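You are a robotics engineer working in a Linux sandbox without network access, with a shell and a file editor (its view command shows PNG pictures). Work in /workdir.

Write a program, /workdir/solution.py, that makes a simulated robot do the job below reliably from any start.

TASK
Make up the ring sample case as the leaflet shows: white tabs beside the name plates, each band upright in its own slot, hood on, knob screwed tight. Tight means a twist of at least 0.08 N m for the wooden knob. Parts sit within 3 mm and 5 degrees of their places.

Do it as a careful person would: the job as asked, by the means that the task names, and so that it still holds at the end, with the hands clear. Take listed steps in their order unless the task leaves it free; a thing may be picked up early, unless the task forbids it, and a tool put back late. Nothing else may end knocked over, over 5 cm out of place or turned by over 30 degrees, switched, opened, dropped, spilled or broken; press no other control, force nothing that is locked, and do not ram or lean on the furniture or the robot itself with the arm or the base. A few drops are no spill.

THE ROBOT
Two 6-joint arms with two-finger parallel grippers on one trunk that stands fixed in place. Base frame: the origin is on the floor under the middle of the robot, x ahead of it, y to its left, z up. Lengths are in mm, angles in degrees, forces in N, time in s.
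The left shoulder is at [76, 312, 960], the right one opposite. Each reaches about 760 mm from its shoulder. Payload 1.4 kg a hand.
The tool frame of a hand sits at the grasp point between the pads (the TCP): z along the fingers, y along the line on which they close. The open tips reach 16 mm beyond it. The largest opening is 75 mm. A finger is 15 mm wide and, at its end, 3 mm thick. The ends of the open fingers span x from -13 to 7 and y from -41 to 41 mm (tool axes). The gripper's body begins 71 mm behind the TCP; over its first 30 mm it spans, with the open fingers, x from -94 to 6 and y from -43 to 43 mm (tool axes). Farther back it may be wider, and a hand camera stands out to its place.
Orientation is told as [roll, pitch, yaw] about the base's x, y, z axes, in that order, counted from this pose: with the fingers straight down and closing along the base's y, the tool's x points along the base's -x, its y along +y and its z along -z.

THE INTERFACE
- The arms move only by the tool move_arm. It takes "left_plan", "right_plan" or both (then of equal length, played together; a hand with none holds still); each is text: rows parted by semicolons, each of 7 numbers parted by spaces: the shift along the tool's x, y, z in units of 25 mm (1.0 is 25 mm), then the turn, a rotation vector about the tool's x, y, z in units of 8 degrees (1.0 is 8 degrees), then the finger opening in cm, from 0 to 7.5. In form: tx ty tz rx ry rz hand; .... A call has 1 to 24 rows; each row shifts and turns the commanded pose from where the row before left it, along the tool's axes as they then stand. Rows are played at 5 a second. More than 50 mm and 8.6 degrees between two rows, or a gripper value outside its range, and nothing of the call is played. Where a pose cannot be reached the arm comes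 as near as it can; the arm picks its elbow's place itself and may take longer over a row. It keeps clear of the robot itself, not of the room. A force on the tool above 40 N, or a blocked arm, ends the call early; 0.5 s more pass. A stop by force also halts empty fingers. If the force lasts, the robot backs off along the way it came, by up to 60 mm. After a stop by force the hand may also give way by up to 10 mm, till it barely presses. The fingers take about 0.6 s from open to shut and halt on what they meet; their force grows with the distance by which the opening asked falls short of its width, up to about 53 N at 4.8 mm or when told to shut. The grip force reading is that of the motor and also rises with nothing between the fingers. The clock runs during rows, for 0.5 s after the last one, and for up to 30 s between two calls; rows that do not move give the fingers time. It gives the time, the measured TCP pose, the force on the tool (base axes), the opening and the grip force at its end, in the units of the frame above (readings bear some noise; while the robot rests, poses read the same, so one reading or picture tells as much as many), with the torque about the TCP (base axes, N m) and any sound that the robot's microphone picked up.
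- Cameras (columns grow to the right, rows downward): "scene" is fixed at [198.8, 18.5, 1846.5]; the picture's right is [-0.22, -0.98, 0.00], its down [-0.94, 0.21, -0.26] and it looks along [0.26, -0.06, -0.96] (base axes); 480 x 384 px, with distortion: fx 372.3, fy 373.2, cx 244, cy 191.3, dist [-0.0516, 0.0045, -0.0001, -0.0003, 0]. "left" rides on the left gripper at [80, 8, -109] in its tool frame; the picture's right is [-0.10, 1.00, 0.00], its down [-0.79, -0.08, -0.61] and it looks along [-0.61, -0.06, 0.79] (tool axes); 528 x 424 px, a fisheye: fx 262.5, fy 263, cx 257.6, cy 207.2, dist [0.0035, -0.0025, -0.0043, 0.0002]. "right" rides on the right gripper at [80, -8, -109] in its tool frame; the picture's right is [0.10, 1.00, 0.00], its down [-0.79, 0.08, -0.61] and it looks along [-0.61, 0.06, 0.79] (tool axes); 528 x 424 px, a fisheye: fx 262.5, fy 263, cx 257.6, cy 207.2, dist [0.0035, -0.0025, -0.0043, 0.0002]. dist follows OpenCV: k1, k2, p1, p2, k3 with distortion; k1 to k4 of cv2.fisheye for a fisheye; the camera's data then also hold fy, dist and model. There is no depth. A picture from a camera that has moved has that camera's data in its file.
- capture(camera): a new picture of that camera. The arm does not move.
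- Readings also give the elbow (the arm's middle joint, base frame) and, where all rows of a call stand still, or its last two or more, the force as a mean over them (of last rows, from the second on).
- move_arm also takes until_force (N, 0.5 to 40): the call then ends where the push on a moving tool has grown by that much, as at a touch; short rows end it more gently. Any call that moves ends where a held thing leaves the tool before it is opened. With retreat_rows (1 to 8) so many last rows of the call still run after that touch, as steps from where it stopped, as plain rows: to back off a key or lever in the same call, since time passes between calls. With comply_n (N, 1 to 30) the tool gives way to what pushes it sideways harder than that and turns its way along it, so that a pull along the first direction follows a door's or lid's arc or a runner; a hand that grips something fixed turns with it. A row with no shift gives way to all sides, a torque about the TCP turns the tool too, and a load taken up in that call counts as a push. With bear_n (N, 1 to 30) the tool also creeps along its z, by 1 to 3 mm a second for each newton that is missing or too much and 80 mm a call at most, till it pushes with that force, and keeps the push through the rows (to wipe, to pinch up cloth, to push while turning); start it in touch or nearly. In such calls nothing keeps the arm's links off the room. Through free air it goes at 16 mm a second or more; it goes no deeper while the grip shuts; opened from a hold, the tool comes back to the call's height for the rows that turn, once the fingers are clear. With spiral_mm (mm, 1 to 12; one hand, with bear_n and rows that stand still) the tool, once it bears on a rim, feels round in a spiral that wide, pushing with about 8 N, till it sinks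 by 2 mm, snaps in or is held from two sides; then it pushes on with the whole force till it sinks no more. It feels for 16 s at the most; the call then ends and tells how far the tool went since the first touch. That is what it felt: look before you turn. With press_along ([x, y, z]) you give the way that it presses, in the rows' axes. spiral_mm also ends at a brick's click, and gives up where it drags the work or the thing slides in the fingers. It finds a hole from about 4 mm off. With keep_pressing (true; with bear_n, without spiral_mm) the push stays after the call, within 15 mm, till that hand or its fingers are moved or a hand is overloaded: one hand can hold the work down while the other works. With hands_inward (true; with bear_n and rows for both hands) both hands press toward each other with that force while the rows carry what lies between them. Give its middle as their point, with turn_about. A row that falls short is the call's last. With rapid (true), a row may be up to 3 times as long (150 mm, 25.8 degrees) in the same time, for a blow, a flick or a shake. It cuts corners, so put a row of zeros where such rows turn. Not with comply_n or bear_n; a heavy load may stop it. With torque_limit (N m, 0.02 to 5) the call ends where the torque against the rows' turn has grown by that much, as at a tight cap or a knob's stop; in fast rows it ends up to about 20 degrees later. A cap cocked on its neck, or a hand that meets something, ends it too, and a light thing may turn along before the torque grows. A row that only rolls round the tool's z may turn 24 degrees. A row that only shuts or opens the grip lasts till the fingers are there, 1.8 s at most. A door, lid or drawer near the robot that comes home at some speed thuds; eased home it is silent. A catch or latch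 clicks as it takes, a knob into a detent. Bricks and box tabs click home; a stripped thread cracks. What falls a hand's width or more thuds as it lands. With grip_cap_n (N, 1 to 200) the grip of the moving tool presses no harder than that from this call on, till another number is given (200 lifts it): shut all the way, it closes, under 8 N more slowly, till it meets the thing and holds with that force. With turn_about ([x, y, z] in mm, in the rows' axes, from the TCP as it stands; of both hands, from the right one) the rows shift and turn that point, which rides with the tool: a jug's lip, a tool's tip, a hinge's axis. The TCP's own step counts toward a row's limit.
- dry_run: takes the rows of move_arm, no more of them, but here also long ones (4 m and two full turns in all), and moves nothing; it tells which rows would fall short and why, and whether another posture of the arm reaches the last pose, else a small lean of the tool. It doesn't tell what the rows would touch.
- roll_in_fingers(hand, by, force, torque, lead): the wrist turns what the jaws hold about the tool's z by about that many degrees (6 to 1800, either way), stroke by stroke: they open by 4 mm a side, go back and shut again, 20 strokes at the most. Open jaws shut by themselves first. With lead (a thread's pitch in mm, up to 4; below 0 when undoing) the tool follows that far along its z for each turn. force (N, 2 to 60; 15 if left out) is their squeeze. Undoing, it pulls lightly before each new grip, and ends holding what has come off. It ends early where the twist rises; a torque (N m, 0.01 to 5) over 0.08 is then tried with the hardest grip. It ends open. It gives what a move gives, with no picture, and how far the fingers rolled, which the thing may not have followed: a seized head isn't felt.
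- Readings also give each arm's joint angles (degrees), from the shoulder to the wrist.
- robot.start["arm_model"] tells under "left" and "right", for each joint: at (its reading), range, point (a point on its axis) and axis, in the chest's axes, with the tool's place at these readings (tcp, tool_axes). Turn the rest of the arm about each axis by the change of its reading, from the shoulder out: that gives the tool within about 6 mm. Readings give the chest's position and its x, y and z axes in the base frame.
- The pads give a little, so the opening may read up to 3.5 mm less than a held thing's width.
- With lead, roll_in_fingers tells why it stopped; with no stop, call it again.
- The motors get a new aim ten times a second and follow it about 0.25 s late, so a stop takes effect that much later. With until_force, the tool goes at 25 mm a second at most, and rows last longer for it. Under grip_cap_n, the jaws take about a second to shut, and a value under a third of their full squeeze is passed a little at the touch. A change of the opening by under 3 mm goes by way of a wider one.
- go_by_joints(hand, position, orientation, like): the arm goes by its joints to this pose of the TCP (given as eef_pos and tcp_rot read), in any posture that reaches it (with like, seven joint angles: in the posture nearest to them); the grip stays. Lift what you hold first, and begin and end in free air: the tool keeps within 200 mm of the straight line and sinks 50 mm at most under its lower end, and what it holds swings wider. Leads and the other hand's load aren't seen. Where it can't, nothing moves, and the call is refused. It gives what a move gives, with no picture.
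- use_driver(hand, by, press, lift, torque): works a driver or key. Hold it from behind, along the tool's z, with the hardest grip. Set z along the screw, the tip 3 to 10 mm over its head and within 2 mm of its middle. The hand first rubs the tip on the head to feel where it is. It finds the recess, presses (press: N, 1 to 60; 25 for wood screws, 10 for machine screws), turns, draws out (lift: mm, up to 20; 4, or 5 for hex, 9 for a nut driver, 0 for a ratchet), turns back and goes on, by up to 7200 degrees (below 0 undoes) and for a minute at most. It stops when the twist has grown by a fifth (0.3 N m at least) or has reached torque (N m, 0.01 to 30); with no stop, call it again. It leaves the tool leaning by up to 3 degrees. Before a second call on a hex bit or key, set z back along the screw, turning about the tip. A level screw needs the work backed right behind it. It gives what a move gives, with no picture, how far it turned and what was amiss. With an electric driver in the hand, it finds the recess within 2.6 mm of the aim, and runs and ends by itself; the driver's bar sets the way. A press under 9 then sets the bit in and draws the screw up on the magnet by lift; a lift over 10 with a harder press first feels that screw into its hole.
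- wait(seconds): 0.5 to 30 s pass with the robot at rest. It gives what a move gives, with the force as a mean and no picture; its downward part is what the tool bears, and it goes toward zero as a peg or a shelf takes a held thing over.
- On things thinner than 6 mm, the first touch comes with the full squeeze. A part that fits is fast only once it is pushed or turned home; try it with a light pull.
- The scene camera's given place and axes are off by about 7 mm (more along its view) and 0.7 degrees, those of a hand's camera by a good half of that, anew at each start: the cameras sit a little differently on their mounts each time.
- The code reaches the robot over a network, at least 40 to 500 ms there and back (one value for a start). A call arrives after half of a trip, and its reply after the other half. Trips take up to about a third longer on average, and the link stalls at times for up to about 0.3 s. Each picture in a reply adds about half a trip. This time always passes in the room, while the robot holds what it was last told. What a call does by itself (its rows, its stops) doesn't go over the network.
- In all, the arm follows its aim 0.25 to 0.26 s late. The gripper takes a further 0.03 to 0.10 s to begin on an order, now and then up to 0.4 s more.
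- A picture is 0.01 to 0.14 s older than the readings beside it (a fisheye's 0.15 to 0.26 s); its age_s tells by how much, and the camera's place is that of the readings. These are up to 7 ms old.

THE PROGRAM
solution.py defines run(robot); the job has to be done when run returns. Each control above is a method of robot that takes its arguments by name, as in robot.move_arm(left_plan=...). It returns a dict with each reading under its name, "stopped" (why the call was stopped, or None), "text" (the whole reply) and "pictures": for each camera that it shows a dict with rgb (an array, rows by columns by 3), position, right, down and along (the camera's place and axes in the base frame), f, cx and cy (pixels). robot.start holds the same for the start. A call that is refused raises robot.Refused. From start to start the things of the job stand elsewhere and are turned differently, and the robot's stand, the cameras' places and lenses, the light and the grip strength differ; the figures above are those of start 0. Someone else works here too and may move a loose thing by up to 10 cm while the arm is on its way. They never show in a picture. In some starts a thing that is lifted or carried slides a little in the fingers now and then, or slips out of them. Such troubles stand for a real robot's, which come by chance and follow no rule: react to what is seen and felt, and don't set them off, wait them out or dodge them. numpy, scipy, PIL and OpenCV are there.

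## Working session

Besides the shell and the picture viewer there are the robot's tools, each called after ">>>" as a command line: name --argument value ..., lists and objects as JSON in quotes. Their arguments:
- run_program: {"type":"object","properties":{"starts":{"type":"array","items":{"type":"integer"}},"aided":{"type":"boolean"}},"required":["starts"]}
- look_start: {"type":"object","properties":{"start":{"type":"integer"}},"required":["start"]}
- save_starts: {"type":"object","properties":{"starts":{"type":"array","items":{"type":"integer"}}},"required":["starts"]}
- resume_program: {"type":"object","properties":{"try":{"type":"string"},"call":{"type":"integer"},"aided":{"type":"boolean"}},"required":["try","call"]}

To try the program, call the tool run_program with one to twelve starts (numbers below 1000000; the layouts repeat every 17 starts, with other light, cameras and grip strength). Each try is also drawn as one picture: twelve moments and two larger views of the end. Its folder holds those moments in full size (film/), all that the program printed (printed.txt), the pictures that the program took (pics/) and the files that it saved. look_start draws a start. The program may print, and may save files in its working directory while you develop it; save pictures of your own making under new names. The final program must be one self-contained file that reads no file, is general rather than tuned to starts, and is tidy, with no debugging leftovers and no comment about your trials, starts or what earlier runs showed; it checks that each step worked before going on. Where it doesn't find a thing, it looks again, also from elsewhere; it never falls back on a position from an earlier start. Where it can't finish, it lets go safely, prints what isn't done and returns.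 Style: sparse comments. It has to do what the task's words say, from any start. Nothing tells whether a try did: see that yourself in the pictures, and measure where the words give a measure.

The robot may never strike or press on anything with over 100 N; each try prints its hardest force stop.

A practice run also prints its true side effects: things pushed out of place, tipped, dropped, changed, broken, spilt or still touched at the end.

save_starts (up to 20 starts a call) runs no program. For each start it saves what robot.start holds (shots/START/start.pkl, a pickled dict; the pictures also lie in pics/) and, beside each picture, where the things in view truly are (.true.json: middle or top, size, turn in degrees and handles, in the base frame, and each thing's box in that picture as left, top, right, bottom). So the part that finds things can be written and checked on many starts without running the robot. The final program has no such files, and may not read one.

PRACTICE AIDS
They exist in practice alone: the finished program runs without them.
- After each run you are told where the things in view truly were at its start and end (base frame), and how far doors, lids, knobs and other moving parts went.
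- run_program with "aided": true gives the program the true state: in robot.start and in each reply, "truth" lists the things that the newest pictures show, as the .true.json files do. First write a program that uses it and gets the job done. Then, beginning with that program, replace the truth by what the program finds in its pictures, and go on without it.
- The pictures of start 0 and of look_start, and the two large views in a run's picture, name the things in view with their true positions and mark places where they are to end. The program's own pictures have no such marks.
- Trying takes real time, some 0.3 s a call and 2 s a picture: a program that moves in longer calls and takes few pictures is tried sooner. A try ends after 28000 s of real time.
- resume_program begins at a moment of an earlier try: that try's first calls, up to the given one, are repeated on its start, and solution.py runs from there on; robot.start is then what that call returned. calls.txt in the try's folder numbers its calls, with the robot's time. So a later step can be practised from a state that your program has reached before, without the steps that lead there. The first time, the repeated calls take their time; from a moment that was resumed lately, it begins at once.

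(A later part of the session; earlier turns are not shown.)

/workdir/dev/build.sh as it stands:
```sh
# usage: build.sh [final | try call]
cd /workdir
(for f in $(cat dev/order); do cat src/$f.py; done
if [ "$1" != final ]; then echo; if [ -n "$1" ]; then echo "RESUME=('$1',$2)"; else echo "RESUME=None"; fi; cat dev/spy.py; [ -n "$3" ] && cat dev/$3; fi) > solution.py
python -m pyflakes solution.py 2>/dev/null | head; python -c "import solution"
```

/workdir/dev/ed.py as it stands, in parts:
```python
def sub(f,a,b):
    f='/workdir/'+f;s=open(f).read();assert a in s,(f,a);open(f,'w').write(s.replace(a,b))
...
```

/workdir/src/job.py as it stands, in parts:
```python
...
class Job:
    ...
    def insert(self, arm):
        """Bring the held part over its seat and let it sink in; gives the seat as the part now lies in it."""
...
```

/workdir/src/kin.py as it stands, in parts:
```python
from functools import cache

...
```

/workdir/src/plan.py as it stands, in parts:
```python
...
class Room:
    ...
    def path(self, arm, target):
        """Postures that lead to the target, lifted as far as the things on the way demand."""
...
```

```bash
cd /workdir; cat src/arm.py src/find.py src/bench.py
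```

```text
# -------------------------------------------------------------------- arms

BACKLASH = np.array([0.18, 0.08, 0.02, 0.05, 0.09, 0.06])
SLACK = np.array([0.6, 0.6, 0.6, 0.15, 0.15, 0.1])
WOBBLE = np.array([0.12, 0.06, 0.04, 0.06, 0.06, 0.06])
JOINT_GAIN = np.array([0, 0.011, 0.006, -0.008, -0.005, 0])
MID_POSTURE = np.array([0, 45, 80, 55, 0, 0])
STIFFNESS = np.array([1.4, 1.4, 1.4, 0.175, 0.175, 0.175])
REST_SHARE = np.array([0.6, 0.3, 0.3, 0.4, 0.4, 0.4])
PULSE_SCATTER = np.array([0.15, 0.1, 0.12, 0.08, 0.06, 0.06])
WRIST_DELAY = np.array([0, 0, 0, 0.6, 0.6, 0.6])
JOINT_SETS = np.array([[k >> j & 1 for j in range(6)] for k in range(1, 64)], float)


class Mishap(Exception):
    """A step went wrong in a way that another try may put right."""


def jacobian(side, q):
    T, points, axes = chain(side, q)
    return np.vstack([np.radians(np.cross(axes, T[:3, 3] - points).T), axes.T])


def difference(A, B):
    """Shift and turn, in base axes, that lead from B to A."""
    return np.append(A[:3, 3] - B[:3, 3], rotvec(A[:3, :3] @ B[:3, :3].T))


def friction(side, q):
    """The middle and the half width of the band by which a joint's aim may lead without moving it."""
    T, points, axes = chain(side, q)
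    centres = np.vstack([(points[1:4] + points[2:5]) / 2, points[4], apply(T, [-35, 0, -100])])
    weights = np.outer([1.4, 1.0, 0.5, 0.4, 0.7], [0, 0, -9.81e-3])
    load = np.array([np.cross(centres - points[j], weights)[max(j - 1, 0):].sum(0) @ axes[j] for j in range(6)])
    return load * [0, -0.02, -0.055, 0, -0.5, 0], [0.25, 0.1, 0.1, 0.5, 0.6, 0.55] + abs(load) * [0, 0.125, 0.15, 0.6, 0.6, 0]


class Arm:
    """One arm: its readings, the estimate of its true pose, and moves that allow for its joints' friction."""

    known = True

    def __init__(self, robot, world, side):
        self.robot, self.world, self.side = robot, world, side
        self.offsets = world.add([1.5, 0.8, 0.8, 2, 2.5, 2.5])
        self.gains = world.add([0.003, 0.005, 0.005, 0.005, 0.005, 0.001])
        self.base = world.add([3, 3, 2, 0.25, 0.25, 0])
        self.flange = world.add([1.5, 1.5, 1.5, 0.4, 0.4, 0.4])
        self.slack = world.add(SLACK)
        self.wobble = world.add(WOBBLE)
        self.mount = CAMERA_MOUNT[side]
        self.gain = np.ones(3)
        self.q, self.lag, self.stiction = None, np.zeros(6), np.zeros((3, 6))
        self.read(robot.start)
        self.aim, self.opening = self.q.copy(), 75.0
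        self.held, self.held_width = None, 0.0

    def read(self, reply):
        joints = (np.delete(reply[self.side + "_joint angles"], 2) - JOINT_ZERO) * JOINT_SIGN[self.side]
        tool = pose(reply[self.side + "_eef_pos"], from_rpy(reply[self.side + "_tcp_rot"]))
        J = jacobian(self.side, joints)
        noise = np.diag([9, 9, 9, 1.5, 1.5, 1.5])
        q = joints + J.T @ np.linalg.solve(J @ J.T + noise, difference(tool, forward(self.side, joints)))
        if self.q is not None:
            moved, strain = np.abs(q - self.q), q - self.aim
            floating = np.clip(self.lag - (q - self.q), -BACKLASH, BACKLASH) * np.where(moved > 0.1, 0.5, 1)
            self.lag = np.where(np.abs(strain) > 0.07, BACKLASH * np.sign(strain), floating)
            self.world.fade(self.slack, 0.97 * np.exp(-moved.sum() / 60), SLACK)
            self.world.fade(self.wobble, 0.9 * np.exp(-(moved / 0.2) ** 2), WOBBLE)
        self.q, self.reply, self.gap = q, reply, reply[self.side + "_finger_gap"]

    def _frames(self):
        x = self.world.x
        base = pose(SHOULDER[self.side]) @ twist(x[self.base]) @ pose(-SHOULDER[self.side])
        return base, twist(x[self.flange] + x[self.slack]), x[self.offsets], JOINT_GAIN + x[self.gains]

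    def pose_at(self, q):
        base, flange, offsets, gains = self._frames()
        return base @ forward(self.side, q + offsets + gains * (q - MID_POSTURE)) @ flange

    def solve(self, T):
        base, flange, offsets, gains = self._frames()
        q, lean = inverse(self.side, inv(base) @ T @ inv(flange))
        return (q - offsets + gains * MID_POSTURE) / (1 + gains), lean

    def within_reach(self, T, pivot=None):
        """The pose, leaned outward about the pivot or the fingertips as far as the arm's length demands."""
        pivot = apply(T, [0, 0, TIP]) if pivot is None else pivot
        axis, angle = np.cross(pivot - SHOULDER[self.side], UP), 0
        for _ in range(25):
            leaned = about(pivot, rot(axis, angle)) @ T
            last, angle = angle, np.clip(angle + 0.7 * self.solve(leaned)[1], 0, 55)
            if abs(angle - last) < 0.01:
                break
        return leaned

    def joints_for(self, T):
        return np.clip(self.solve(self.within_reach(T))[0], Q_MIN, Q_MAX)

    @property
    def links(self):
        return self.q + self.lag + self.world.x[self.wobble]

    @property
    def pose(self):
        return self.pose_at(self.links)

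    @property
    def camera(self):
        return self.pose @ self.mount

    def sensitivity(self):
        S = np.zeros((6, len(self.world.x)))
        _, points, axes = chain(self.side, self.q + self.world.x[self.offsets])
        S[:, self.offsets] = S[:, self.wobble] = np.vstack([np.radians(np.cross(points, axes).T), axes.T])
        S[:, self.gains] = S[:, self.offsets] * (self.q - MID_POSTURE)
        S[:, self.base] = adjoint(pose(SHOULDER[self.side]))
        S[:, self.flange] = S[:, self.slack] = adjoint(self.pose)
        return S

    def capture(self):
        picture = Picture(self.robot.capture(camera=self.side)["pictures"][self.side])
        picture.gap = self.gap
        return picture

    def prepare(self, picture):
        mask_gripper(picture, self.mount)
        gain = table_gain(picture, self.camera)
        self.gain = self.gain if gain is None else gain
        picture.rgb = picture.rgb * self.gain.astype(np.float32)
        return picture

    def play(self, aims, **options):
        """Send joint aims as rows; false if the robot ended them early."""
        aims = [aim for a, b in zip([self.aim] + aims, aims) for aim in self.between(a, b, 49)]
        for first in range(0, len(aims), 24):
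            rows = []
            for aim in aims[first:first + 24]:
                step = inv(forward(self.side, self.aim)) @ forward(self.side, aim)
                rows.append(" ".join("%.5f" % v for v in (*step[:3, 3] / 25, *rotvec(step[:3, :3]) / 8, self.opening / 10)))
                self.aim = aim
            self.read(self.robot.move_arm(**{self.side + "_plan": ";".join(rows)}, **options))
            ended = self.reply["stopped"] or "out of reach" in self.reply["text"] or "bear_n" in options
            if ended:
                self.aim = self.q.copy()
            if self.held and self.gap < 0.4 * self.held_width:
                raise Mishap("the %s slipped out of the fingers" % self.held.name)
            if ended:
                return False
        return True

    def resync(self):
        """Rows are relative and the robot's aim creeps away from ours; this sets it anew."""
        T = forward(self.side, self.aim)
        try:
            self.read(self.robot.go_by_joints(hand=self.side, position=T[:3, 3].tolist(), like=self.reply[self.side + "_joint angles"],
                                              orientation=to_rpy(T[:3, :3]).tolist()))
        except self.robot.Refused:
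            pass

    def between(self, start, end, stride=40.0):
        """Joint aims from start to end, at most `stride` mm and a row's turn apart."""
        count = 1
        while True:
            aims = [start + (end - start) * k / count for k in range(count + 1)]
            poses = [forward(self.side, aim) for aim in aims]
            steps = np.array([difference(a, b) for a, b in zip(poses, poses[1:])])
            worst = max(np.linalg.norm(steps[:, :3], axis=1).max() / stride, np.linalg.norm(steps[:, 3:], axis=1).max() / 8.4)
            if worst <= 1:
                return aims[1:]
            count = max(count + 1, int(count * worst))

    def leading(self, posture, sense, share=1.0):
        """The aim that leads the joints through their backlash and a share of their friction band."""
        middle, band = friction(self.side, posture)
        return posture + middle + sense * (BACKLASH + share * band)

    def drive(self, postures, stride=40.0, push=0.0, **options):
        """Go through the postures, bearing down with `push` N more than the arm's own weight needs."""
        aims, q = [], self.links
        for posture in postures:
            sense = np.clip((posture - q) / 0.08, -1, 1)
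            bearing = -push * np.degrees(jacobian(self.side, posture)[2]) / 1000 / STIFFNESS
            start = self.leading(q, sense)
            aims += ([] if aims else [start]) + self.between(start, self.leading(posture, sense) + bearing, stride)
            q = posture
        aims[1:-1] = [aim + WRIST_DELAY * (following - aim) for aim, following in zip(aims[1:], aims[2:])]
        return self.play(aims + aims[-1:] * 3 + ([] if push else [self.leading(q, sense, REST_SHARE)]), **options)

    def glide(self, target, step=8.0, **options):
        """Go straight to a pose nearby."""
        start, move = self.pose, difference(self.within_reach(target), self.pose)
        count = int(max(np.linalg.norm(move[:3]) / step, np.linalg.norm(move[3:]) / 5)) + 1
        poses = [pose(start[:3, 3] + t * move[:3], from_rotvec(t * move[3:]) @ start[:3, :3])
                 for t in np.arange(1, count + 1) / count]
        return self.drive([self.joints_for(T) for T in poses], **options)

    def relax(self):
        self.play([self.q + friction(self.side, self.q)[0]])

    def nudge(self, step):
        """Turn joints by fractions of a degree, with one short pulse that just overcomes their friction."""
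        start, band = self.links, friction(self.side, self.q)[1]
        sense = (np.sign(step) * (np.abs(step) > 0.02)).astype(int)
        kick = sense * (0.1 + self.stiction[sense, range(6)]) + step / 0.55
        peak = np.where(sense, self.leading(start, sense, 1.45) + kick, self.aim)
        before, after = (np.where(sense, self.leading(q, sense, REST_SHARE), self.aim) for q in (start, start + step))
        done = self.play([before, peak, after])
        short = sense * (start + step - self.links)
        self.stiction[sense, range(6)] += 0.8 * short + 0.08 * (short > 0.75 * np.abs(step))
        self.stiction = np.clip(self.stiction, -0.6 * band - 0.2, 0.5 * band + 0.3)
        return done

    def settle(self, target, tolerance, tries=8):
        """Trim the tool's pose till its miss, in the target's axes, is within the tolerances."""
        target = self.within_reach(target)
        axes = np.kron(np.eye(2), target[:3, :3].T) / np.array(tolerance, float)[:, None]
        for _ in range(tries):
            miss = axes @ difference(target, self.pose)
            if np.abs(miss).max() < 1:
                return True
            J = (axes @ jacobian(self.side, self.q)) * JOINT_SETS[:, None]
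            effect = np.sum(J ** 2, axis=1)
            H = J.transpose(0, 2, 1) @ J + (0.004 * effect + 0.02)[:, None] * np.eye(6)
            steps = np.linalg.solve(H, (miss @ J)[..., None])[..., 0]
            step = steps[np.argmin(effect @ PULSE_SCATTER ** 2 - np.sum(steps * (miss @ J), axis=1))]
            if not (self.nudge(step) if np.abs(step).max() < 1 else self.drive([self.links + step], stride=10)):
                return False
        return np.abs(axes @ difference(target, self.pose)).max() < 2

    def fingers(self, opening, **options):
        self.opening = opening
        return self.play([self.aim] * 2, **options)


# ---------------------------------------------------------- finding things

def likeness(rgb, standard):
    """How much colours look like the standard ones, from 0 to 1."""
    hue = tint(standard)
    strength = np.linalg.norm(hue, axis=-1)
    off = tint(rgb) - hue
    along = np.sum(off * hue, -1) / strength
    across = np.sum(off ** 2, -1) - along ** 2
    light = np.log((rgb.sum(-1) + 20) / (standard.sum(-1) + 20)) + 0.15
    distance = (along / (0.01 + 0.3 * strength)) ** 2 + across / (0.009 + 0.11 * strength) ** 2 + (light / 0.65) ** 2
    return 1 / (1 + distance ** 2)


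def search(picture, camera, scene, shape, stances, span, on_table=True):
    """The best match, as (score, pose), of a shape in one of the stances moved level by up to `span` mm."""
    step = np.clip(shape.radius / 20, 1.5, 4.0)
    half, play = int(shape.radius / step + 7), 8
    count = int(span / step) + half + play
    x, y = np.meshgrid(*[step * np.arange(-count, count + 1)] * 2, indexing="ij")
    cells = apply(stances[0], shape.middle) + np.stack([x, y, 0 * x], -1)
    rays = apply(inv(camera), cells)
    rays /= np.linalg.norm(rays, axis=2, keepdims=True)
    pixels = picture.project(rays)
    rgb, seen = picture.sample(pixels, cv2.GaussianBlur(picture.rgb, (0, 0), 0.8)), picture.sees(pixels)
    known = cast(scene, rays.reshape(-1, 3), through_glass=False)[1].reshape(x.shape)
    explained = likeness(rgb, PALETTE[known])
    vacant = known == 0 if on_table else 1 - 0.8 * explained ** 2

    @cache
    def evidence(paint):
        like = likeness(rgb, PALETTE[paint]) * vacant if paint else explained
        return np.float32((1.7 * like - 0.7) * seen)

    def match(T, i, j):
        paint = cast([(shape, inv(camera) @ T)], rays[i - half:i + half + 1, j - half:j + half + 1].reshape(-1, 3),
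                     through_glass=False)[1].reshape(2 * half + 1, -1)
        away = ndimage.distance_transform_cdt(paint == 0)
        paint[(away == 1) | (away > 3) | (paint == PAINT["hollow"])] = -1
        score, total, reach = 0, 0, half + play
        for k, cover in zip(*np.unique(paint[paint >= 0], return_counts=True)):
            around = evidence(k)[i - reach:i + reach + 1, j - reach:j + reach + 1]
            score = score + cv2.matchTemplate(around, np.float32(paint == k), cv2.TM_CCORR) * cover ** -0.65
            total += cover ** 0.35
        shift = step * (np.array(np.unravel_index(score.argmax(), score.shape)) - play)
        return score.max() / total, shifted(T, np.append(shift, 0))

    own = evidence(PAINT[shape.colour]) - 0.5 * ~seen
    size = np.sqrt(np.prod(np.sort(shape.hi - shape.lo)[1:])) / step / 3
    blobs = ndimage.gaussian_filter(own, size) - 0.7 * ndimage.gaussian_filter(own, 2.2 * size)
    blobs[np.hypot(x, y) > span] = -np.inf
    tops = np.argwhere(np.isfinite(blobs) & (blobs == ndimage.maximum_filter(blobs, play)))
    tops = tops[np.argsort(-blobs[tuple(tops.T)])[:3]]
    return max((match(shifted(T, (cells[i, j] - apply(T, shape.middle)) * [1, 1, 0]), i, j)
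                for i, j in tops for T in stances), key=lambda found: found[0])


def colours_on(picture, scene, shape, T, colour):
    """The picture's colours where a shape, posed in the camera's frame, should show the given one."""
    pixels = picture.project(apply(T, shape.vertices))
    lo, hi = np.clip(pixels.min(0), 0, None), np.clip(pixels.max(0), 0, [picture.width, picture.height])
    grid = np.stack(np.meshgrid(*(np.arange(a, b) for a, b in zip(lo, hi))), -1).reshape(-1, 2)
    grid = grid[picture.sees(grid)]
    rays = picture.rays(grid)
    distance, paint, _ = cast([(shape, T)], rays)
    k = np.flatnonzero(paint == PAINT[colour])
    return picture.sample(grid[k[cast(scene, rays[k])[0] > distance[k] - 0.5]])


# ------------------------------------------------------------------- bench

AGREES = 0.27
GROUND_STEP = 8.0
GROUND = np.stack(np.meshgrid(np.arange(120, 960, GROUND_STEP), np.arange(-640, 640, GROUND_STEP), TABLE, indexing="ij"), -1)[:, :, 0]


class Part(Body):
    """A body with a seat in another one."""

    def __init__(self, name, shape, kind, holder, seat):
        super().__init__(holder.world, name, shape)
        self.kind, self.holder, self.seat = kind, holder, seat

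    @staticmethod
    def play(rest, slide):
        """The uncertainty of a part that lies so in the hand: it slides and turns along the pads, hardly across."""
        along = 1 - rest[1, :3] ** 2
        return slide * np.append(0.15 + 0.85 * along, 2.5 - 2.2 * along)


class Store:
    """The rack or the strip, with the evidence on which part stands in which slot."""

    def __init__(self, body, parts, slots):
        self.body, self.parts, self.slots = body, parts, slots
        self.misfit, self.looks = np.zeros((len(parts), len(slots))), np.zeros(len(slots))
        self.taken = set()

    def study(self, picture, camera):
        metals = {part.shape.colour: tint(PALETTE[PAINT[part.shape.colour]]) for part in self.parts}
        stand = inv(camera) @ self.body.pose
        for j, slot in enumerate(self.slots):
            patches = [colours_on(picture, [(self.body.shape, stand)], part.shape, stand @ slot, part.shape.colour)
                       for part in self.parts]
            outline = picture.project(apply(stand @ slot, self.parts[0].shape.vertices))
            if min(map(len, patches)) < 20 or not picture.sees(outline).all():
                continue
            self.looks[j] += 1
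            rgb = min(patches, key=len)
            hue = np.median(tint(rgb[rgb[:, 0] >= np.percentile(rgb[:, 0], 65)]), 0)
            for i, (part, rgb) in enumerate(zip(self.parts, patches)):
                metallic = np.clip(np.maximum((rgb[:, 0] - 55) / 30, (tint(rgb)[:, 0] - 0.01) / 0.1), 0, 1)
                self.misfit[i, j] += 20 * np.linalg.norm((hue - metals[part.shape.colour]) * [1, 3, 1])
                self.misfit[i, j] -= np.sum(metallic - 0.55) / max(map(len, patches))

    def assign(self):
        for part, j in zip(self.parts, optimize.linear_sum_assignment(self.misfit)[1]):
            if part not in self.taken:
                part.put(self.body, self.slots[j], [0.5, 0.5, 0.3, 1, 0, 1])

    def felt(self, part, width):
        """Take in the width that the fingers found where the part was thought to stand."""
        j = [slot is part.rest for slot in self.slots].index(True)
        self.misfit[:, j] += [3 * (abs(other.kind.widths[0] - width) > 1.25) for other in self.parts]
        self.assign()


class Bench:
    """What is known of the things on the table, and the looks that keep it up to date."""

    def __init__(self):
        self.world = world = World()
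        self.case, self.rack, self.strip = Body(world, "base", CASE), Body(world, "rack", RACK), Body(world, "strip", STRIP)
        self.bars = {metal: Part(VELVET[metal] + " bar", bar_shape(VELVET[metal]), BAR_KIND, self.case, pose([POCKET_X, y, FLOOR]))
                     for metal, y in ROWS.items()}
        self.plates = [Part(metal + " gold plate", plate_shape(metal), PLATE_KIND, self.case, pose([PLATE_X, y, FLOOR]))
                       for metal, y in ROWS.items()]
        self.bands = [Part("%s %s gold band" % (size, metal), band_shape(metal, width), band_kind(width), self.bars[metal],
                           pose([BAND_SLOT[size], 0, 21], rz(90)))
                      for metal in ("rose", "yellow", "white") for size, width in BAND_WIDTH.items()]
        self.hood = Part("hood", HOOD, HOOD_KIND, self.case, pose([0, 0, FLOOR]))
        self.knob = Part("knob", KNOB, KNOB_KIND, self.hood, pose([0, 0, COLLAR]))
        self.large = [self.case, self.rack, *self.bars.values(), self.hood, self.strip, self.knob]
        self.bare = np.zeros(GROUND.shape[:2], bool)
        self.stores = [Store(self.strip, self.plates, [pose([x, 0, 6]) for x in STRIP_SLOTS]),
                       Store(self.rack, self.bands, [pose([x, y, 16]) for x, y in RACK_SLOTS])]

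    def fit(self, arm, picture, bodies):
        """Fit the bodies, leaving out those that are not where they were thought to be; tells how each agrees."""
        verdict, bodies = {}, list(bodies)
        while bodies:
            saved = self.world.save()
            fits = self.world.fit(arm, picture, bodies)
            verdict.update(fits)
            worst = min(fits.values(), default=1)
            if worst >= AGREES:
                break
            self.world.restore(saved)
            bodies = [body for body in bodies if fits.get(body, 1) > min(AGREES, worst + 0.05)]
        return verdict

    def look(self, arm, *focus):
        """Take a picture and update what it shows; gives the picture and the bodies that it confirms."""
        picture = arm.prepare(arm.capture())
        eye = arm.camera[:3, 3]
        centre, span = (eye + arm.pose[:3, 3]) / 2, 0.8 * (eye[2] - TABLE) + 30
        bodies = [body for body in self.large if body.known and body.parent in (None, self.case)
                  and np.linalg.norm((body.middle - centre)[:2]) < span + body.shape.radius]
        bodies = list(dict.fromkeys(bodies + [carrier for body in focus for carrier in body.carriers]))
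        loose = [body for body in bodies if body.parent is None]
        for body in loose:
            body.loosen(planar(0.3, 0.15))
            if self.world.spread(arm, body) * np.linalg.norm(body.middle - eye) > 6:
                score, T = self.search(arm, picture, body, [body.pose @ pose(R=rz(turn)) for turn in (-8, -4, 0, 4, 8)], 70)
                if score > 0.3:
                    self.world.sighted(arm, body, T)
        verdict = self.fit(arm, picture, bodies)
        for body in loose:
            if verdict.get(body, 1) < AGREES and self.seek(arm, picture, body, body.middle, 130):
                verdict = self.fit(arm, picture, bodies)
        return picture, {body for body in verdict if verdict[body] >= AGREES}

    def search(self, arm, picture, body, stances, span, **options):
        others = self.world.scene(arm.camera, [other for other in self.world.bodies if body in other.carriers])
        return search(picture, arm.camera, others, body.shape, stances, span, **options)

    def colours(self, arm, picture, body, colour):
        return colours_on(picture, self.world.scene(arm.camera), body.shape, inv(arm.camera) @ body.pose, colour)

    def shows_tab(self, arm, picture, bar):
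        rgb = self.colours(arm, picture, bar, "tab")
        return np.sum(rgb.min(1) > 75) > 0.5 * len(rgb) + 5

    def seek(self, arm, picture, body, around, span):
        """Search the picture for a thing that stands on the table, and take it in if its edges fit there."""
        world = self.world
        tabbed = body in self.bars.values()
        lopsided = tabbed or body is self.case
        first = heading(body.pose) if body.known else -90
        turns = [0] if body is self.knob else range(-90, 270 if lopsided else 90, 10)
        score, T = self.search(arm, picture, body, [pose([*around[:2], TABLE], rz(first + turn)) for turn in turns], span)
        if score < 0.22:
            return False
        before, trials = world.save(), []
        for stance in (T, T @ pose(R=rz(180)))[:1 + lopsided]:
            body.put(None, stance, planar(60, 30))
            world.sighted(arm, body, stance)
            agreement = world.fit(arm, picture, [body]).get(body, 0)
            trials.append((agreement * (not tabbed or self.shows_tab(arm, picture, body)), world.save()))
            world.restore(before)
        agreement, after = max(trials, key=lambda trial: trial[0])
        self.last = score, [float(round(t[0], 2)) for t in trials], T[:2, 3]
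        if agreement < 0.35 or score + agreement < 0.8:
            return False
        world.restore(after)
        return True

    def scan(self, arm):
        """Look from high up for the things not yet found, and note where the table is bare."""
        picture, _ = self.look(arm)
        for body in self.large:
            if not body.known:
                self.seek(arm, picture, body, arm.pose[:3, 3] + [80, 0, 0], 380)
        P = apply(inv(arm.camera), GROUND)
        distance, pixels = np.linalg.norm(P, axis=2), picture.project(P)
        rgb, seen = picture.sample(pixels), picture.sees(pixels) & (distance < 640)
        covered = np.isfinite(cast(self.world.scene(arm.camera), (P / distance[..., None]).reshape(-1, 3), False)[0])
        self.bare |= seen & ((likeness(rgb, PALETTE[0]) > 0.4) | covered.reshape(seen.shape))
```

```bash
cd /workdir; cat src/plan.py src/job.py; cat dev/p1.py; cat dev/ed.py
```

```text
# ---------------------------------------------------------------- planning
# Points on the hand, in tool axes, with the room that each needs; a finger's y counts from its pad.

FINGER_POINTS = np.array([[-3, 0, 16.8, 0], [-3, 2.5, 16.8, 0], [7.9, 0, 12.5, 0], [7.9, 2.5, 12.5, 0], [-10, 2, 9, 0],
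                          [-17, 3, 1, 0], [8, 4, 0, 0], [-25, 3, -8, 1], [-33, 3, -16, 1], [-41, 3, -25, 2],
                          [-49, 3, -33, 3], [8, 7, -15, 1], [8, 14, -33, 2], [8, 23, -52, 4], [-70, 10, -50, 5],
                          [-92, 15, -68, 6]], float)
HAND_POINTS = np.vstack([FINGER_POINTS, FINGER_POINTS * [1, -1, 1, 1], [[80, 0, -112, 30], [-44, 0, -166, 55]],
                         [[x, y, z, 8] for x in (-94, 6) for y in (-43, 43) for z in (-71, -101)]])
HAND_SIDES = np.repeat([0.5, -0.5, 0], [len(FINGER_POINTS), len(FINGER_POINTS), 10])
ROBOT_SHELF = Block((-100, -520, TABLE), (130, 520, 895), "rack")


class Room:
    """The things that a hand has to keep clear of."""

    def __init__(self, bench, without=None):
        self.boxes = [(np.eye(4), ROBOT_SHELF)]
        self.boxes += [(inv(body.pose), solid) for body in bench.world.bodies if body.known and without not in body.carriers
                       for solid in body.shape.solids]
        self.bare = ndimage.binary_opening(ndimage.binary_closing(bench.bare), iterations=2)
        self.back = np.where(self.bare, GROUND[..., 0], 500).max(0)

    def distance(self, points, table=True):
        """How far points are from everything; behind the bare table, the leaflet may rise."""
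        x, y, z = np.moveaxis(points, -1, 0)
        nearest = (z - TABLE - 2 * (x - 12 - np.interp(y, GROUND[0, :, 1], self.back))) / 2.2
        if table:
            nearest = np.minimum(nearest, z - TABLE)
        for T, box in self.boxes:
            middle, half = (box.lo + box.hi) / 2, (box.hi - box.lo) / 2
            top = apply(inv(T), box.vertices)[:, 2].max()
            near = (z < top + 60) & (np.abs(points - apply(inv(T), middle)).max(-1) < np.linalg.norm(half) + 60)
            outside = np.abs(apply(T, points[near]) - middle) - half
            gap = np.linalg.norm(np.maximum(outside, 0), axis=1) + np.minimum(outside.max(1), 0)
            nearest[near] = np.minimum(nearest[near], gap)
        return nearest

    def clearance(self, tools, openings):
        points = HAND_POINTS[:, :3] + (np.asarray(openings)[..., None] * HAND_SIDES)[..., None] * [0, 1, 0]
        points = points @ np.swapaxes(tools[..., :3, :3], -1, -2) + tools[..., None, :3, 3]
        return (self.distance(points) - HAND_POINTS[:, 3]).min(-1)

    def opening(self, tool, width, margins):
        """The widest of the openings that leaves the fingers room."""
        openings = np.minimum(width + np.array(margins), 75)
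        return float(openings[np.argmax(np.minimum(self.clearance(raised(tool, 2), openings), 2))])

    def spots(self, shape, stance, near, count):
        """Poses on the bare table with room around them, the nearest to a point first."""
        cells = GROUND[::2, ::2][ndimage.binary_erosion(self.bare, iterations=4)[::2, ::2]]
        cells = cells[self.distance(cells + 10 * UP, table=False) > 28]
        cells = cells[np.argsort(np.linalg.norm(cells - near, axis=1))[:400]]
        outline = np.stack(np.meshgrid(*np.linspace(shape.lo, shape.hi, 5).T), -1).reshape(-1, 3)
        stance = shifted(stance, -np.append(apply(stance, shape.middle)[:2], apply(stance, shape.vertices)[:, 2].min()))
        poses = np.array([pose(cell, rz(turn)) @ stance for cell in cells for turn in range(0, 360, 20)])
        points = outline @ np.swapaxes(poses[:, :3, :3], 1, 2) + poses[:, None, :3, 3]
        index = np.moveaxis((points - GROUND[0, 0])[..., :2] / GROUND_STEP, -1, 0)
        inside = ndimage.map_coordinates(ndimage.distance_transform_edt(self.bare) * GROUND_STEP, index, order=1)
        return poses[np.minimum(self.distance(points, table=False), inside - 10).min(1) > 14][:count]

    def path(self, arm, target):
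        """Postures that lead to the target, lifted as far as the things on the way demand."""
        start, end = arm.links, arm.joints_for(target)
        a, b = arm.pose[:3, 3], arm.pose_at(end)[:3, 3]
        count = int(max(np.linalg.norm(b - a) / 34, np.abs(end - start).max() / 14)) + 2
        shares = np.linspace(0, 1, count)
        line = [pose(a + t * (b - a), arm.pose_at(start + t * (end - start))[:3, :3]) for t in shares]

        def gap(T):
            T = arm.within_reach(T)
            gaps = [self.clearance(T, arm.gap if arm.held else arm.opening)]
            if arm.held:
                shape = arm.held.shape
                outline = np.stack(np.meshgrid(*np.linspace(shape.lo, shape.hi, 6).T), -1)
                gaps.append(self.distance(apply(T @ arm.held.local, outline)).min())
            return min(gaps)

        wanted = np.minimum(16, 1 + np.minimum(shares, 1 - shares) * count * 14)
        lifts = [next((h for h in range(0, 160, 10) if gap(raised(T, h)) >= need), 160) for T, need in zip(line, wanted)]
        lifts = ndimage.maximum_filter1d(lifts, 3)
        line = [raised(T, h) for T, h in zip(line, lifts)][0 if lifts[0] else 1:] + ([target] if lifts[-1] else [])
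        return [arm.joints_for(T) for T in line]


def effort(arm, room, tools, widths, most_lean):
    """How awkward tool poses are for the arm; infinite where they are out of reach or blocked."""
    q, lean = arm.solve(tools)
    tilt = np.degrees(np.arccos(np.clip(-tools[..., 2, 2], -1, 1)))
    cost = (0.15 * tilt + 2 * np.maximum(tilt - 38, 0) + 1.5 * np.maximum(np.abs(q[..., 5]) - 100, 0)
            + np.maximum(lean + 6, 0) + 60 * (np.maximum(lean, 0) / most_lean) ** 2)
    able = (lean < most_lean) & (tilt < 70) & (np.abs(q[..., 5]) < Q_MAX[5] - 1) & (q > Q_MIN).all(-1) & (q[..., 2] < 160)
    if room:
        gap = room.clearance(tools[able], np.broadcast_to(widths, able.shape)[able] + 8)
        cost[able] += np.where(gap < 0, np.inf, 12 * np.maximum(1.5 - gap, 0))
    return np.where(able, cost, np.inf)


def grip_efforts(arm, room, kind, T, most_lean):
    """For each grip of a part at T, the least effort over the part's twins, and the twin that gives it."""
    cost = effort(arm, room, T @ kind.twins @ kind.grips[:, None], kind.widths[:, None], most_lean)
    return cost.min(1), kind.twins[cost.argmin(1)]


Move = namedtuple("Move", "cost arm grip width stop")


def plan_move(bench, arms, part):
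    """The easiest way to take the part to its seat, or else to a stop on the table where it can be gripped anew."""
    room, kind = Room(bench, part), part.kind
    picks = {arm: grip_efforts(arm, room, kind, part.pose, min(kind.lean + 3, 7)) for arm in arms}
    seats = {arm: kind.costs + grip_efforts(arm, room, kind, part.holder.pose @ part.seat, kind.lean)[0] for arm in arms}

    def move(arm, k, cost, stop=None):
        return Move(cost, arm, picks[arm][1][k] @ kind.grips[k], kind.widths[k], stop)

    moves = []
    for arm in arms:
        total = picks[arm][0] + seats[arm]
        moves.append(move(arm, total.argmin(), total.min()))
    if min(option.cost for option in moves) > 150:
        stops = room.spots(part.shape, np.eye(4), (part.middle + [330, 0, TABLE]) / 2, 900)[::3]
        stays = {arm: np.array([grip_efforts(arm, None, kind, stop, 1)[0] for stop in stops]) for arm in arms}
        onward = np.min([(stays[arm] + seats[arm]).min(1) for arm in arms], 0) if len(stops) else None
        for arm in arms if len(stops) else ():
            total = 140 + picks[arm][0] + kind.costs + stays[arm] + onward[:, None]
            j, k = np.unravel_index(total.argmin(), total.shape)
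            moves.append(move(arm, k, total[j, k], stops[j]))
    return min(moves, key=lambda option: option.cost)


# ----------------------------------------------------------------- the job

SURVEY = [(310, 330, -10, 0), (310, 230, -10, 0), (290, 80, -10, -15)]
FURTHER_SURVEY = [(250, 200, 0, -30), (250, 400, 0, 20), (500, 400, -35, 10), (500, 230, -35, -10), (440, 40, -35, -35)]
TIGHT = 0.13


class Unable(Exception):
    """The job cannot be finished."""


class Job:
    def __init__(self, robot):
        self.robot, self.bench = robot, Bench()
        self.arms = [Arm(robot, self.bench.world, side) for side in SHOULDER]
        self.busy = None

    # Getting about

    def park(self, arm):
        posture = np.array([np.sign(SHOULDER[arm.side][1]) * 45, 0, 100, 75, 0, 0])
        arm.drive(Room(self.bench, arm.held).path(arm, arm.pose_at(posture)))

    def travel(self, arm, target):
        if self.busy not in (None, arm):
            self.park(self.busy)
        self.busy = arm
        for _ in range(2):
            arm.drive(Room(self.bench, arm.held).path(arm, target))
            arm.resync()
            if np.linalg.norm(difference(arm.within_reach(target), arm.pose)[:3]) < 12:
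                return
        raise Mishap("the %s hand did not get where it was sent" % arm.side)

    def overlook(self, arm, x, y, pitch, yaw):
        mirror = np.sign(SHOULDER[arm.side][1])
        self.travel(arm, pose([x, mirror * y, 980], from_rpy([0, pitch, mirror * yaw])))

    def view(self, arm, point, distance, turn=0.0):
        """Bring the hand's camera above a point, so that the fingers do not hide it."""
        x, y, _ = point - SHOULDER[arm.side]
        T = pose(point, rz(np.degrees(np.arctan2(y, x)) + turn) @ ry(-8) @ DOWN) @ pose([0.25 * distance - 80, 0, 110 - distance])
        arm.opening = arm.opening if arm.held else 75.0
        self.travel(arm, arm.within_reach(T, point))

    def nearest_arm(self, point):
        return min(self.arms, key=lambda arm: np.linalg.norm(point - SHOULDER[arm.side]) - 120 * (arm is self.busy))

    # Finding things

    def survey(self):
        for arm in self.arms[::-1]:
            pictures = []
            for place, opening in zip(SURVEY, (75.0, 50.0, 75.0)):
                arm.opening = opening
                self.overlook(arm, *place)
                pictures.append(arm.capture())
            arm.mount = find_mount(arm.side, pictures)
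            for place in SURVEY[::-1] + FURTHER_SURVEY[3:4]:
                self.overlook(arm, *place)
                self.bench.scan(arm)
                arm.opening = 0.0
        for body in self.bench.large:
            self.find(body)

    def find(self, body):
        for place in SURVEY[2:] + FURTHER_SURVEY + SURVEY[:2]:
            for arm in sorted(self.arms, key=lambda arm: arm is not self.busy):
                if body.known:
                    return
                self.overlook(arm, *place)
                self.bench.scan(arm)
        if not body.known:
            raise Unable("the %s was not found" % body.name)

    def confirm(self, arm, body, *others):
        """Look at a body; if the thing on the table that carries it has gone, find that again."""
        root, before = body.carriers[-1], body.pose
        picture, seen = self.bench.look(arm, body, *others)
        if root not in seen and body not in seen:
            for distance, turn in ((230, 0), (300, 40)):
                self.view(arm, root.middle, distance, turn)
                if root in self.bench.look(arm, root)[1]:
                    break
            else:
                root.forget()
                self.find(root)
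            raise Moved()
        if np.linalg.norm(body.pose[:3, 3] - before[:3, 3]) > 25 or np.linalg.norm(difference(body.pose, before)[3:]) > 10:
            raise Moved()
        return picture, seen

    def take_stock(self, store):
        """Tell by their colour and width which parts stand in the slots."""
        for turn in (0, 70, -70, 30, -30, 0, 50):
            arm = self.nearest_arm(store.body.middle)
            self.view(arm, store.body.middle, 190, turn)
            with suppress(Moved):
                store.study(self.confirm(arm, store.body)[0], arm.camera)
            if store.looks.min() >= 2:
                return store.assign()
        raise Unable("the parts on the %s could not be told apart" % store.body.name)

    # Moving parts

    def pick(self, part, move):
        arm = move.arm

        def tool(height):
            return raised(part.pose @ move.grip, height)

        arm.opening = Room(self.bench, part).opening(tool(0), move.width, (24, 16, 10))
        self.travel(arm, tool(32))
        self.confirm(arm, part)
        arm.glide(tool(18))
        arm.settle(tool(18), [3, 2, 4, 2, 2, 2])
        arm.glide(tool(3))
        self.confirm(arm, part)
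        if not arm.settle(tool(0), [1, 0.6, 0.8, 1, 1, 1]) and np.linalg.norm(difference(tool(0), arm.pose)[:3]) > 5:
            raise Mishap("the fingers did not get down to the %s" % part.name)
        opening = arm.opening
        arm.fingers(0, grip_cap_n=part.kind.force)
        felt = arm.gap + (1.3 if part.kind.force > 50 else 0.35)
        if abs(felt - move.width) > 1.25 + 0.03 * move.width:
            arm.fingers(opening)
            arm.glide(tool(32))
            for store in self.bench.stores:
                if part.parent is store.body and 1.5 < felt < 10:
                    store.felt(part, felt)
            raise Mishap("the fingers felt %.1f mm instead of the %s" % (felt, part.name))
        self.hold(arm, part, move)
        arm.glide(raised(arm.pose, 30))

    def hold(self, arm, part, move):
        """The pads square the part to themselves; along them, it stays as it was."""
        miss = inv(arm.pose) @ part.pose @ move.grip
        tip = np.array([0, 0, TIP])
        rest = pose((apply(miss, tip) - tip) * [1, 0, 1]) @ about(tip, ry(rotvec(miss[:3, :3])[1])) @ inv(move.grip)
        part.put(arm, rest, part.play(rest, 1.0))
        arm.held, arm.held_width = part, arm.gap
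        for store in self.bench.stores:
            store.taken.add(part)

    def release(self, arm, parent, rest, sigma):
        part, arm.held = arm.held, None
        arm.relax()
        arm.fingers(Room(self.bench, part).opening(arm.pose, arm.gap, (18, 12, 7)))
        part.put(parent, rest, sigma)
        arm.glide(raised(arm.pose, 32))

    def set_down(self, arm, stop):
        part = arm.held
        self.travel(arm, raised(stop, 20) @ inv(part.local))
        self.watch(arm, 3.0)
        arm.glide(raised(stop, 4) @ inv(part.local))
        arm.glide(raised(stop, -1) @ inv(part.local), step=2, push=1.0)
        self.release(arm, None, stop, planar(3, 3))
        self.confirm(arm, part)

    def watch(self, arm, slide, *others):
        """Look at the held part, which may have slid by about so many mm."""
        part = arm.held
        part.loosen(part.play(part.local, slide))
        return part in (self.confirm(arm, *others, part) if others else self.bench.look(arm, part))[1]

    def insert(self, arm):
        """Bring the held part over its seat and let it sink in; gives the seat as the part now lies in it."""
        part = arm.held
        kind, holder = part.kind, part.holder
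        seats = part.seat @ kind.twins
        cost = effort(arm, Room(self.bench, part), pose(2 * UP) @ holder.pose @ seats @ inv(part.local), arm.gap, 1.5 * kind.lean + 2)
        if part is self.bench.knob:
            cost += 0.3 * np.minimum(np.roll(cost, 5) + np.roll(cost, 10), 150)
        if not np.isfinite(cost.min()):
            raise Mishap("the %s's seat is out of reach with this grip" % part.name)
        seat = seats[cost.argmin()]

        def tool(height):
            mouth = apply(holder.pose @ part.seat, [0, 0, part.shape.lo[2] + kind.rim - 2])
            return arm.within_reach(raised(holder.pose @ seat, height) @ inv(part.local), mouth)

        def height():
            return part.pose[2, 3] - (holder.pose @ seat)[2, 3]

        self.travel(arm, tool(kind.rim + 14))
        self.watch(arm, 2.5, holder)
        for attempt in range(4):
            arm.glide(tool(kind.rim + 4), step=5)
            arm.settle(tool(kind.rim + 3), [1, 1, 1, 0.6, 0.6, 0.6])
            for _ in range(3):
                self.watch(arm, 0.5, holder)
                moved = np.linalg.norm(difference(tool(kind.rim + 2), arm.pose)[:2])
                arm.settle(tool(kind.rim + 2), [0.4, 0.3, 1, 0.6, 0.6, 0.3])
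                if moved < 1.5:
                    break
            arm.glide(tool(kind.rim - 3), step=2, push=1.5)
            if height() < kind.rim - 1:
                arm.glide(tool(-1.5), step=2.5, push=2.0)
            self.watch(arm, 0.5, holder)
            if height() > kind.rim - 3.5:
                arm.relax()
                arm.play([arm.aim] * 2, bear_n=5, spiral_mm=3, press_along=(-arm.pose[2, :3]).tolist())
                self.watch(arm, 1.5, holder)
            if height() < kind.rim - 3.5:
                return seat
            arm.glide(raised(arm.pose, 8))
            arm.resync()
        raise Mishap("the %s did not go into its seat" % part.name)

    def seated(self, arm, part):
        picture, seen = self.confirm(arm, part.holder, part)
        miss = min((difference(part.local, seat) for seat in part.seat @ part.kind.twins), key=np.linalg.norm)
        return part in seen and np.linalg.norm(miss[:3]) < 3 and np.linalg.norm(miss[3:]) < 5

    def install(self, part):
        for _ in range(6):
            try:
                move = plan_move(self.bench, self.arms, part)
                if not np.isfinite(move.cost):
                    raise Unable("no hand can take the %s to its place" % part.name)
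                self.pick(part, move)
                if move.stop is not None:
                    self.set_down(move.arm, move.stop)
                    continue
                for _ in range(3):
                    with suppress(Moved):
                        seat = self.insert(move.arm)
                        break
                self.release(move.arm, part.holder, seat, [1, 1, 1.5, 2, 2, 2])
                self.seated(move.arm, part)
                return
            except Mishap as mishap:
                print("Trying again:", mishap)
                if any(arm.held for arm in self.arms):
                    raise Unable(str(mishap))
        raise Unable("the %s could not be put in its place" % part.name)


class Moved(Mishap):
    """A thing was not where the move was planned for."""


def run(robot):
    job = Job(robot)
    bench = job.bench
    job.survey()
    for part in [*bench.bars.values(), *bench.plates, *bench.bands, bench.hood]:
        for store in bench.stores:
            if part is store.parts[0]:
                job.take_stock(store)
        try:
            job.install(part)
        except Unable as trouble:
            print("NOT DONE", trouble)
            arm = job.busy
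            point = arm.pose[:3, 3] * [1, 1, 0] + [0, 0, TABLE]
            if arm.held:
                arm.held = None
                part.forget()
                arm.fingers(arm.gap + 10)
                arm.glide(raised(arm.pose, 40))
                for distance, turn in ((300, 0), (200, 50), (200, -50)):
                    job.view(arm, point, distance, turn)
                    bench.look(arm)
            if part in bench.bars.values():
                return
    job.park(job.busy)
from s4 import *
def tn(p): return p.name.replace('gold plate','gold name plate')
for s in map(int,sys.argv[1:]):
    b,A,L=replay(s);b.world.x*=0
    for x in b.large:
        if NM[x.name] in L: t=L[NM[x.name]];x.put(None,pose([*t['centre'][:2],740],rz(t['yaw'])),planar(1,1))
    for p in b.plates+b.bands:
        if tn(p) in L: p.put(None,tpose(L[tn(p)]),planar(1,1))
    o=[];tm=0
    for p in [*b.bars.values(),*b.plates,*b.bands,b.hood,b.knob]:
        if p.known:
            t=time.time();m=plan_move(b,list(A.values()),p);tm=max(tm,time.time()-t)
            o.append('%s%.0f%s%s'%(m.arm.side[0],m.cost,'X' if m.width!=p.kind.widths[0] else '','S' if m.stop is not None else ''))
        else: o.append('?')
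        p.put(p.holder,p.seat,planar(1,1))
    print('   ',' '.join(o),'t %.1f'%tm)
def sub(f,a,b):
    f='/workdir/'+f;s=open(f).read();assert a in s,(f,a);open(f,'w').write(s.replace(a,b))
def cut(f,a,b,new):
    f='/workdir/'+f;s=open(f).read();i=s.index(a);j=s.index(b,i) if b else len(s);open(f,'w').write(s[:i]+new+s[j:])
```

```bash
cd /workdir; python - <<'E'
import sys; sys.path.insert(0,'dev')
from ed import *
sub('src/kin.py','from functools import cache','from collections import namedtuple\nfrom contextlib import suppress\nfrom functools import cache')
E
sh dev/build.sh; cat dev/s4.py | head -50; cat dev/lib.py; cd dev; export OMP_NUM_THREADS=1; (python p1.py 17 18 19 20 21 22 23 24 25 > /tmp/a.txt 2>&1 &  python p1.py 26 27 28 29 30 31 32 33 > /tmp/b.txt 2>&1; wait); cut -c1-200 /tmp/a.txt /tmp/b.txt | tail -60
```

```text
from off import *
import sys
NM={'base':'wooden case base','rack':'black drying rack','strip':'slotted strip','hood':'clear hood','knob':'wooden knob',**{c+' bar':c+' velvet bar' for c in VELVET.values()}}
V='-v' in sys.argv
ims=[]
def replay(s):
    L=dict(LAY[s%17])
    for e in pics(s,None):
        for t in e['truth'] or []: L.setdefault(t['name'],t)
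    L.setdefault('slotted strip',L['white gold name plate'])
    b=Bench();A={h:FakeArm(FR,b.world,h) for h in SHOULDER}
    for h in A: A[h].mount=MO[h,s]
    sk=b.seek
    def seek(arm,p,body,*a):
        b.last=None;k=body.known;r=sk(arm,p,body,*a)
        if V and b.last: print('   seek',body.name,'known' if k else '',r,b.last,L.get(NM[body.name],{}).get('centre'))
        return r
    b.seek=seek
    es=pics(s,'survey')
    for i in (2,1,0,5,4,3):
        e=es[i];a=A[e['h']];a.q=e['q'];a.world.fade(a.slack,.5,SLACK*1.5)
        def cap(): p=Picture(e['pic']);p.gap=e['gap'];return p
        if V: print('pic',i)
        a.capture=cap;b.scan(a)
    o=[]
    for x in b.large:
        t=L.get(NM[x.name])
        if not x.known: o.append(x.name+':MISSING')
        elif t:
            d=np.linalg.norm(x.pose[:2,3]-t['centre'][:2]);dy=0 if x is b.knob else wrap(2*(heading(x.pose)-t['yaw']))/2 if x is b.hood else wrap(heading(x.pose)-t['yaw'])
            o.append('%.0f/%.0f'%(d,dy)+('<<'+x.name if d>15 or abs(dy)>8 else ''))
        else: o.append(str(x.pose[:2,3].round()))
    print(s,' '.join(o));ims.append(np.dstack([b.paper*255,b.bare*200,b.bare*0])[::-1,::-1]);return b,A,L
if __name__=='__main__':
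    for s in [int(v) for v in sys.argv[1:] if v!='-v']: replay(s)
    sheet(ims,3,sc=3)
import os
from data import *
for _f in open('/workdir/dev/order').read().split():
    _p=f'/workdir/src/{_f}.py'
    if os.path.exists(_p): exec(compile(open(_p).read(),_p,'exec'))
17 11/-2 18/-2<<rack green bar:MISSING 17/-3<<red bar 14/-2 12/-1 10/0 knob:MISSING
Traceback (most recent call last):
  File "/workdir/dev/p1.py", line 4, in <module>
    b,A,L=replay(s);b.world.x*=0
          ~~~~~~^^^
  File "/workdir/dev/s4.py", line 33, in replay
    print(s,' '.join(o));ims.append(np.dstack([b.paper*255,b.bare*200,b.bare*0])[::-1,::-1]);return b,A,L
                                               ^^^^^^^
AttributeError: 'Bench' object has no attribute 'paper'
26 12/-2 17/-1<<rack 20/-2<<green bar 12/-2 16/-1<<blue bar 14/-2 19/-2<<strip 18/0<<knob
Traceback (most recent call last):
  File "/workdir/dev/p1.py", line 4, in <module>
    b,A,L=replay(s);b.world.x*=0
          ~~~~~~^^^
  File "/workdir/dev/s4.py", line 33, in replay
    print(s,' '.join(o));ims.append(np.dstack([b.paper*255,b.bare*200,b.bare*0])[::-1,::-1]);return b,A,L
                                               ^^^^^^^
AttributeError: 'Bench' object has no attribute 'paper'
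```

```bash
cd /workdir/dev; sed -i 's/b.paper\*255/b.bare*0/' s4.py; export OMP_NUM_THREADS=1; (python p1.py 17 18 19 20 21 22 23 24 25 > /tmp/a.txt 2>&1 &  python p1.py 26 27 28 29 30 31 32 33 > /tmp/b.txt 2>&1; wait); cut -c1-200 /tmp/a.txt /tmp/b.txt | grep -v '^[0-9]' | tail -60
```

```text
    linf l9 l1 r21 r13 r9 l3 l12 l3 l4 l3 l7 l17 l5 l5 r2 r3 t 2.0
    l201S r22 l4 r43 r12 r8 l8 l6 l3 l13 l5 l11 l24 l12 l5 r3 r3 t 2.2
    l7 l0 l9 r0 r0 r0 l3 l3 l3 l3 l3 l3 l3 l3 l3 r0 l0 t 0.7
    l6 l8 l13 r3 r1 r0 l35 l46 l7 l20 l9 l30 l41 l4 l3 r4 r6 t 0.2
    l144S l3 l0 r8 r10 r14 l8 l96X l3 l5 l9 l94X l95X l3 l16 r5 r5 t 2.4
    l0 l3 l1 r7 r10 r6 l3 l3 l3 l3 l3 l4 l3 l3 l3 r0 r0 t 0.5
    l0 l0 l16 r6 r11 r28 l3 l3 l3 l3 l3 l3 l3 l3 l3 l0 l4 t 0.5
    l0 l9 l0 r4 r3 r1 l6 l6 l5 l3 l3 l3 l3 l3 l3 r0 l0 t 0.4
    l0 l0 l0 r10 r20 r8 l3 l7 l3 l3 l3 l7 l7 l3 l3 r6 l8 t 0.3
    l10 l19 l22 r2 r1 r17 l7 l7 l3 l3 l5 l17 l11 l5 l4 r0 l10 t 0.5
    r18 l19 l0 r40 r40 r43 l4 l9 l3 l3 l3 l14 l10 l3 l3 r0 r0 t 0.3
    l0 l0 l0 r12 r9 r7 l3 l9 l3 l3 l3 l9 l9 l3 l3 r3 l6 t 0.4
    r0 l2 l1 r1 r4 r9 l3 l3 l3 l3 l3 l4 l3 l3 l7 r0 r0 t 0.3
    l8 l140S l1 r9 r5 r1 l3 l3 l3 l4 l3 l4 l9 l4 l3 r0 r0 t 2.1
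    l1 l0 l0 r1 r4 r6 l3 l3 l3 l3 l3 l3 l3 l3 l3 r0 r0 t 0.3
    r7 l0 r7 r0 r0 r0 l3 l3 l3 l3 l3 l5 l3 l3 l3 r0 r0 t 0.4
    l142S l7 l4 r5 r1 r0 l8 l3 l3 l4 l3 l3 l3 l3 l3 r3 r4 t 2.4
```

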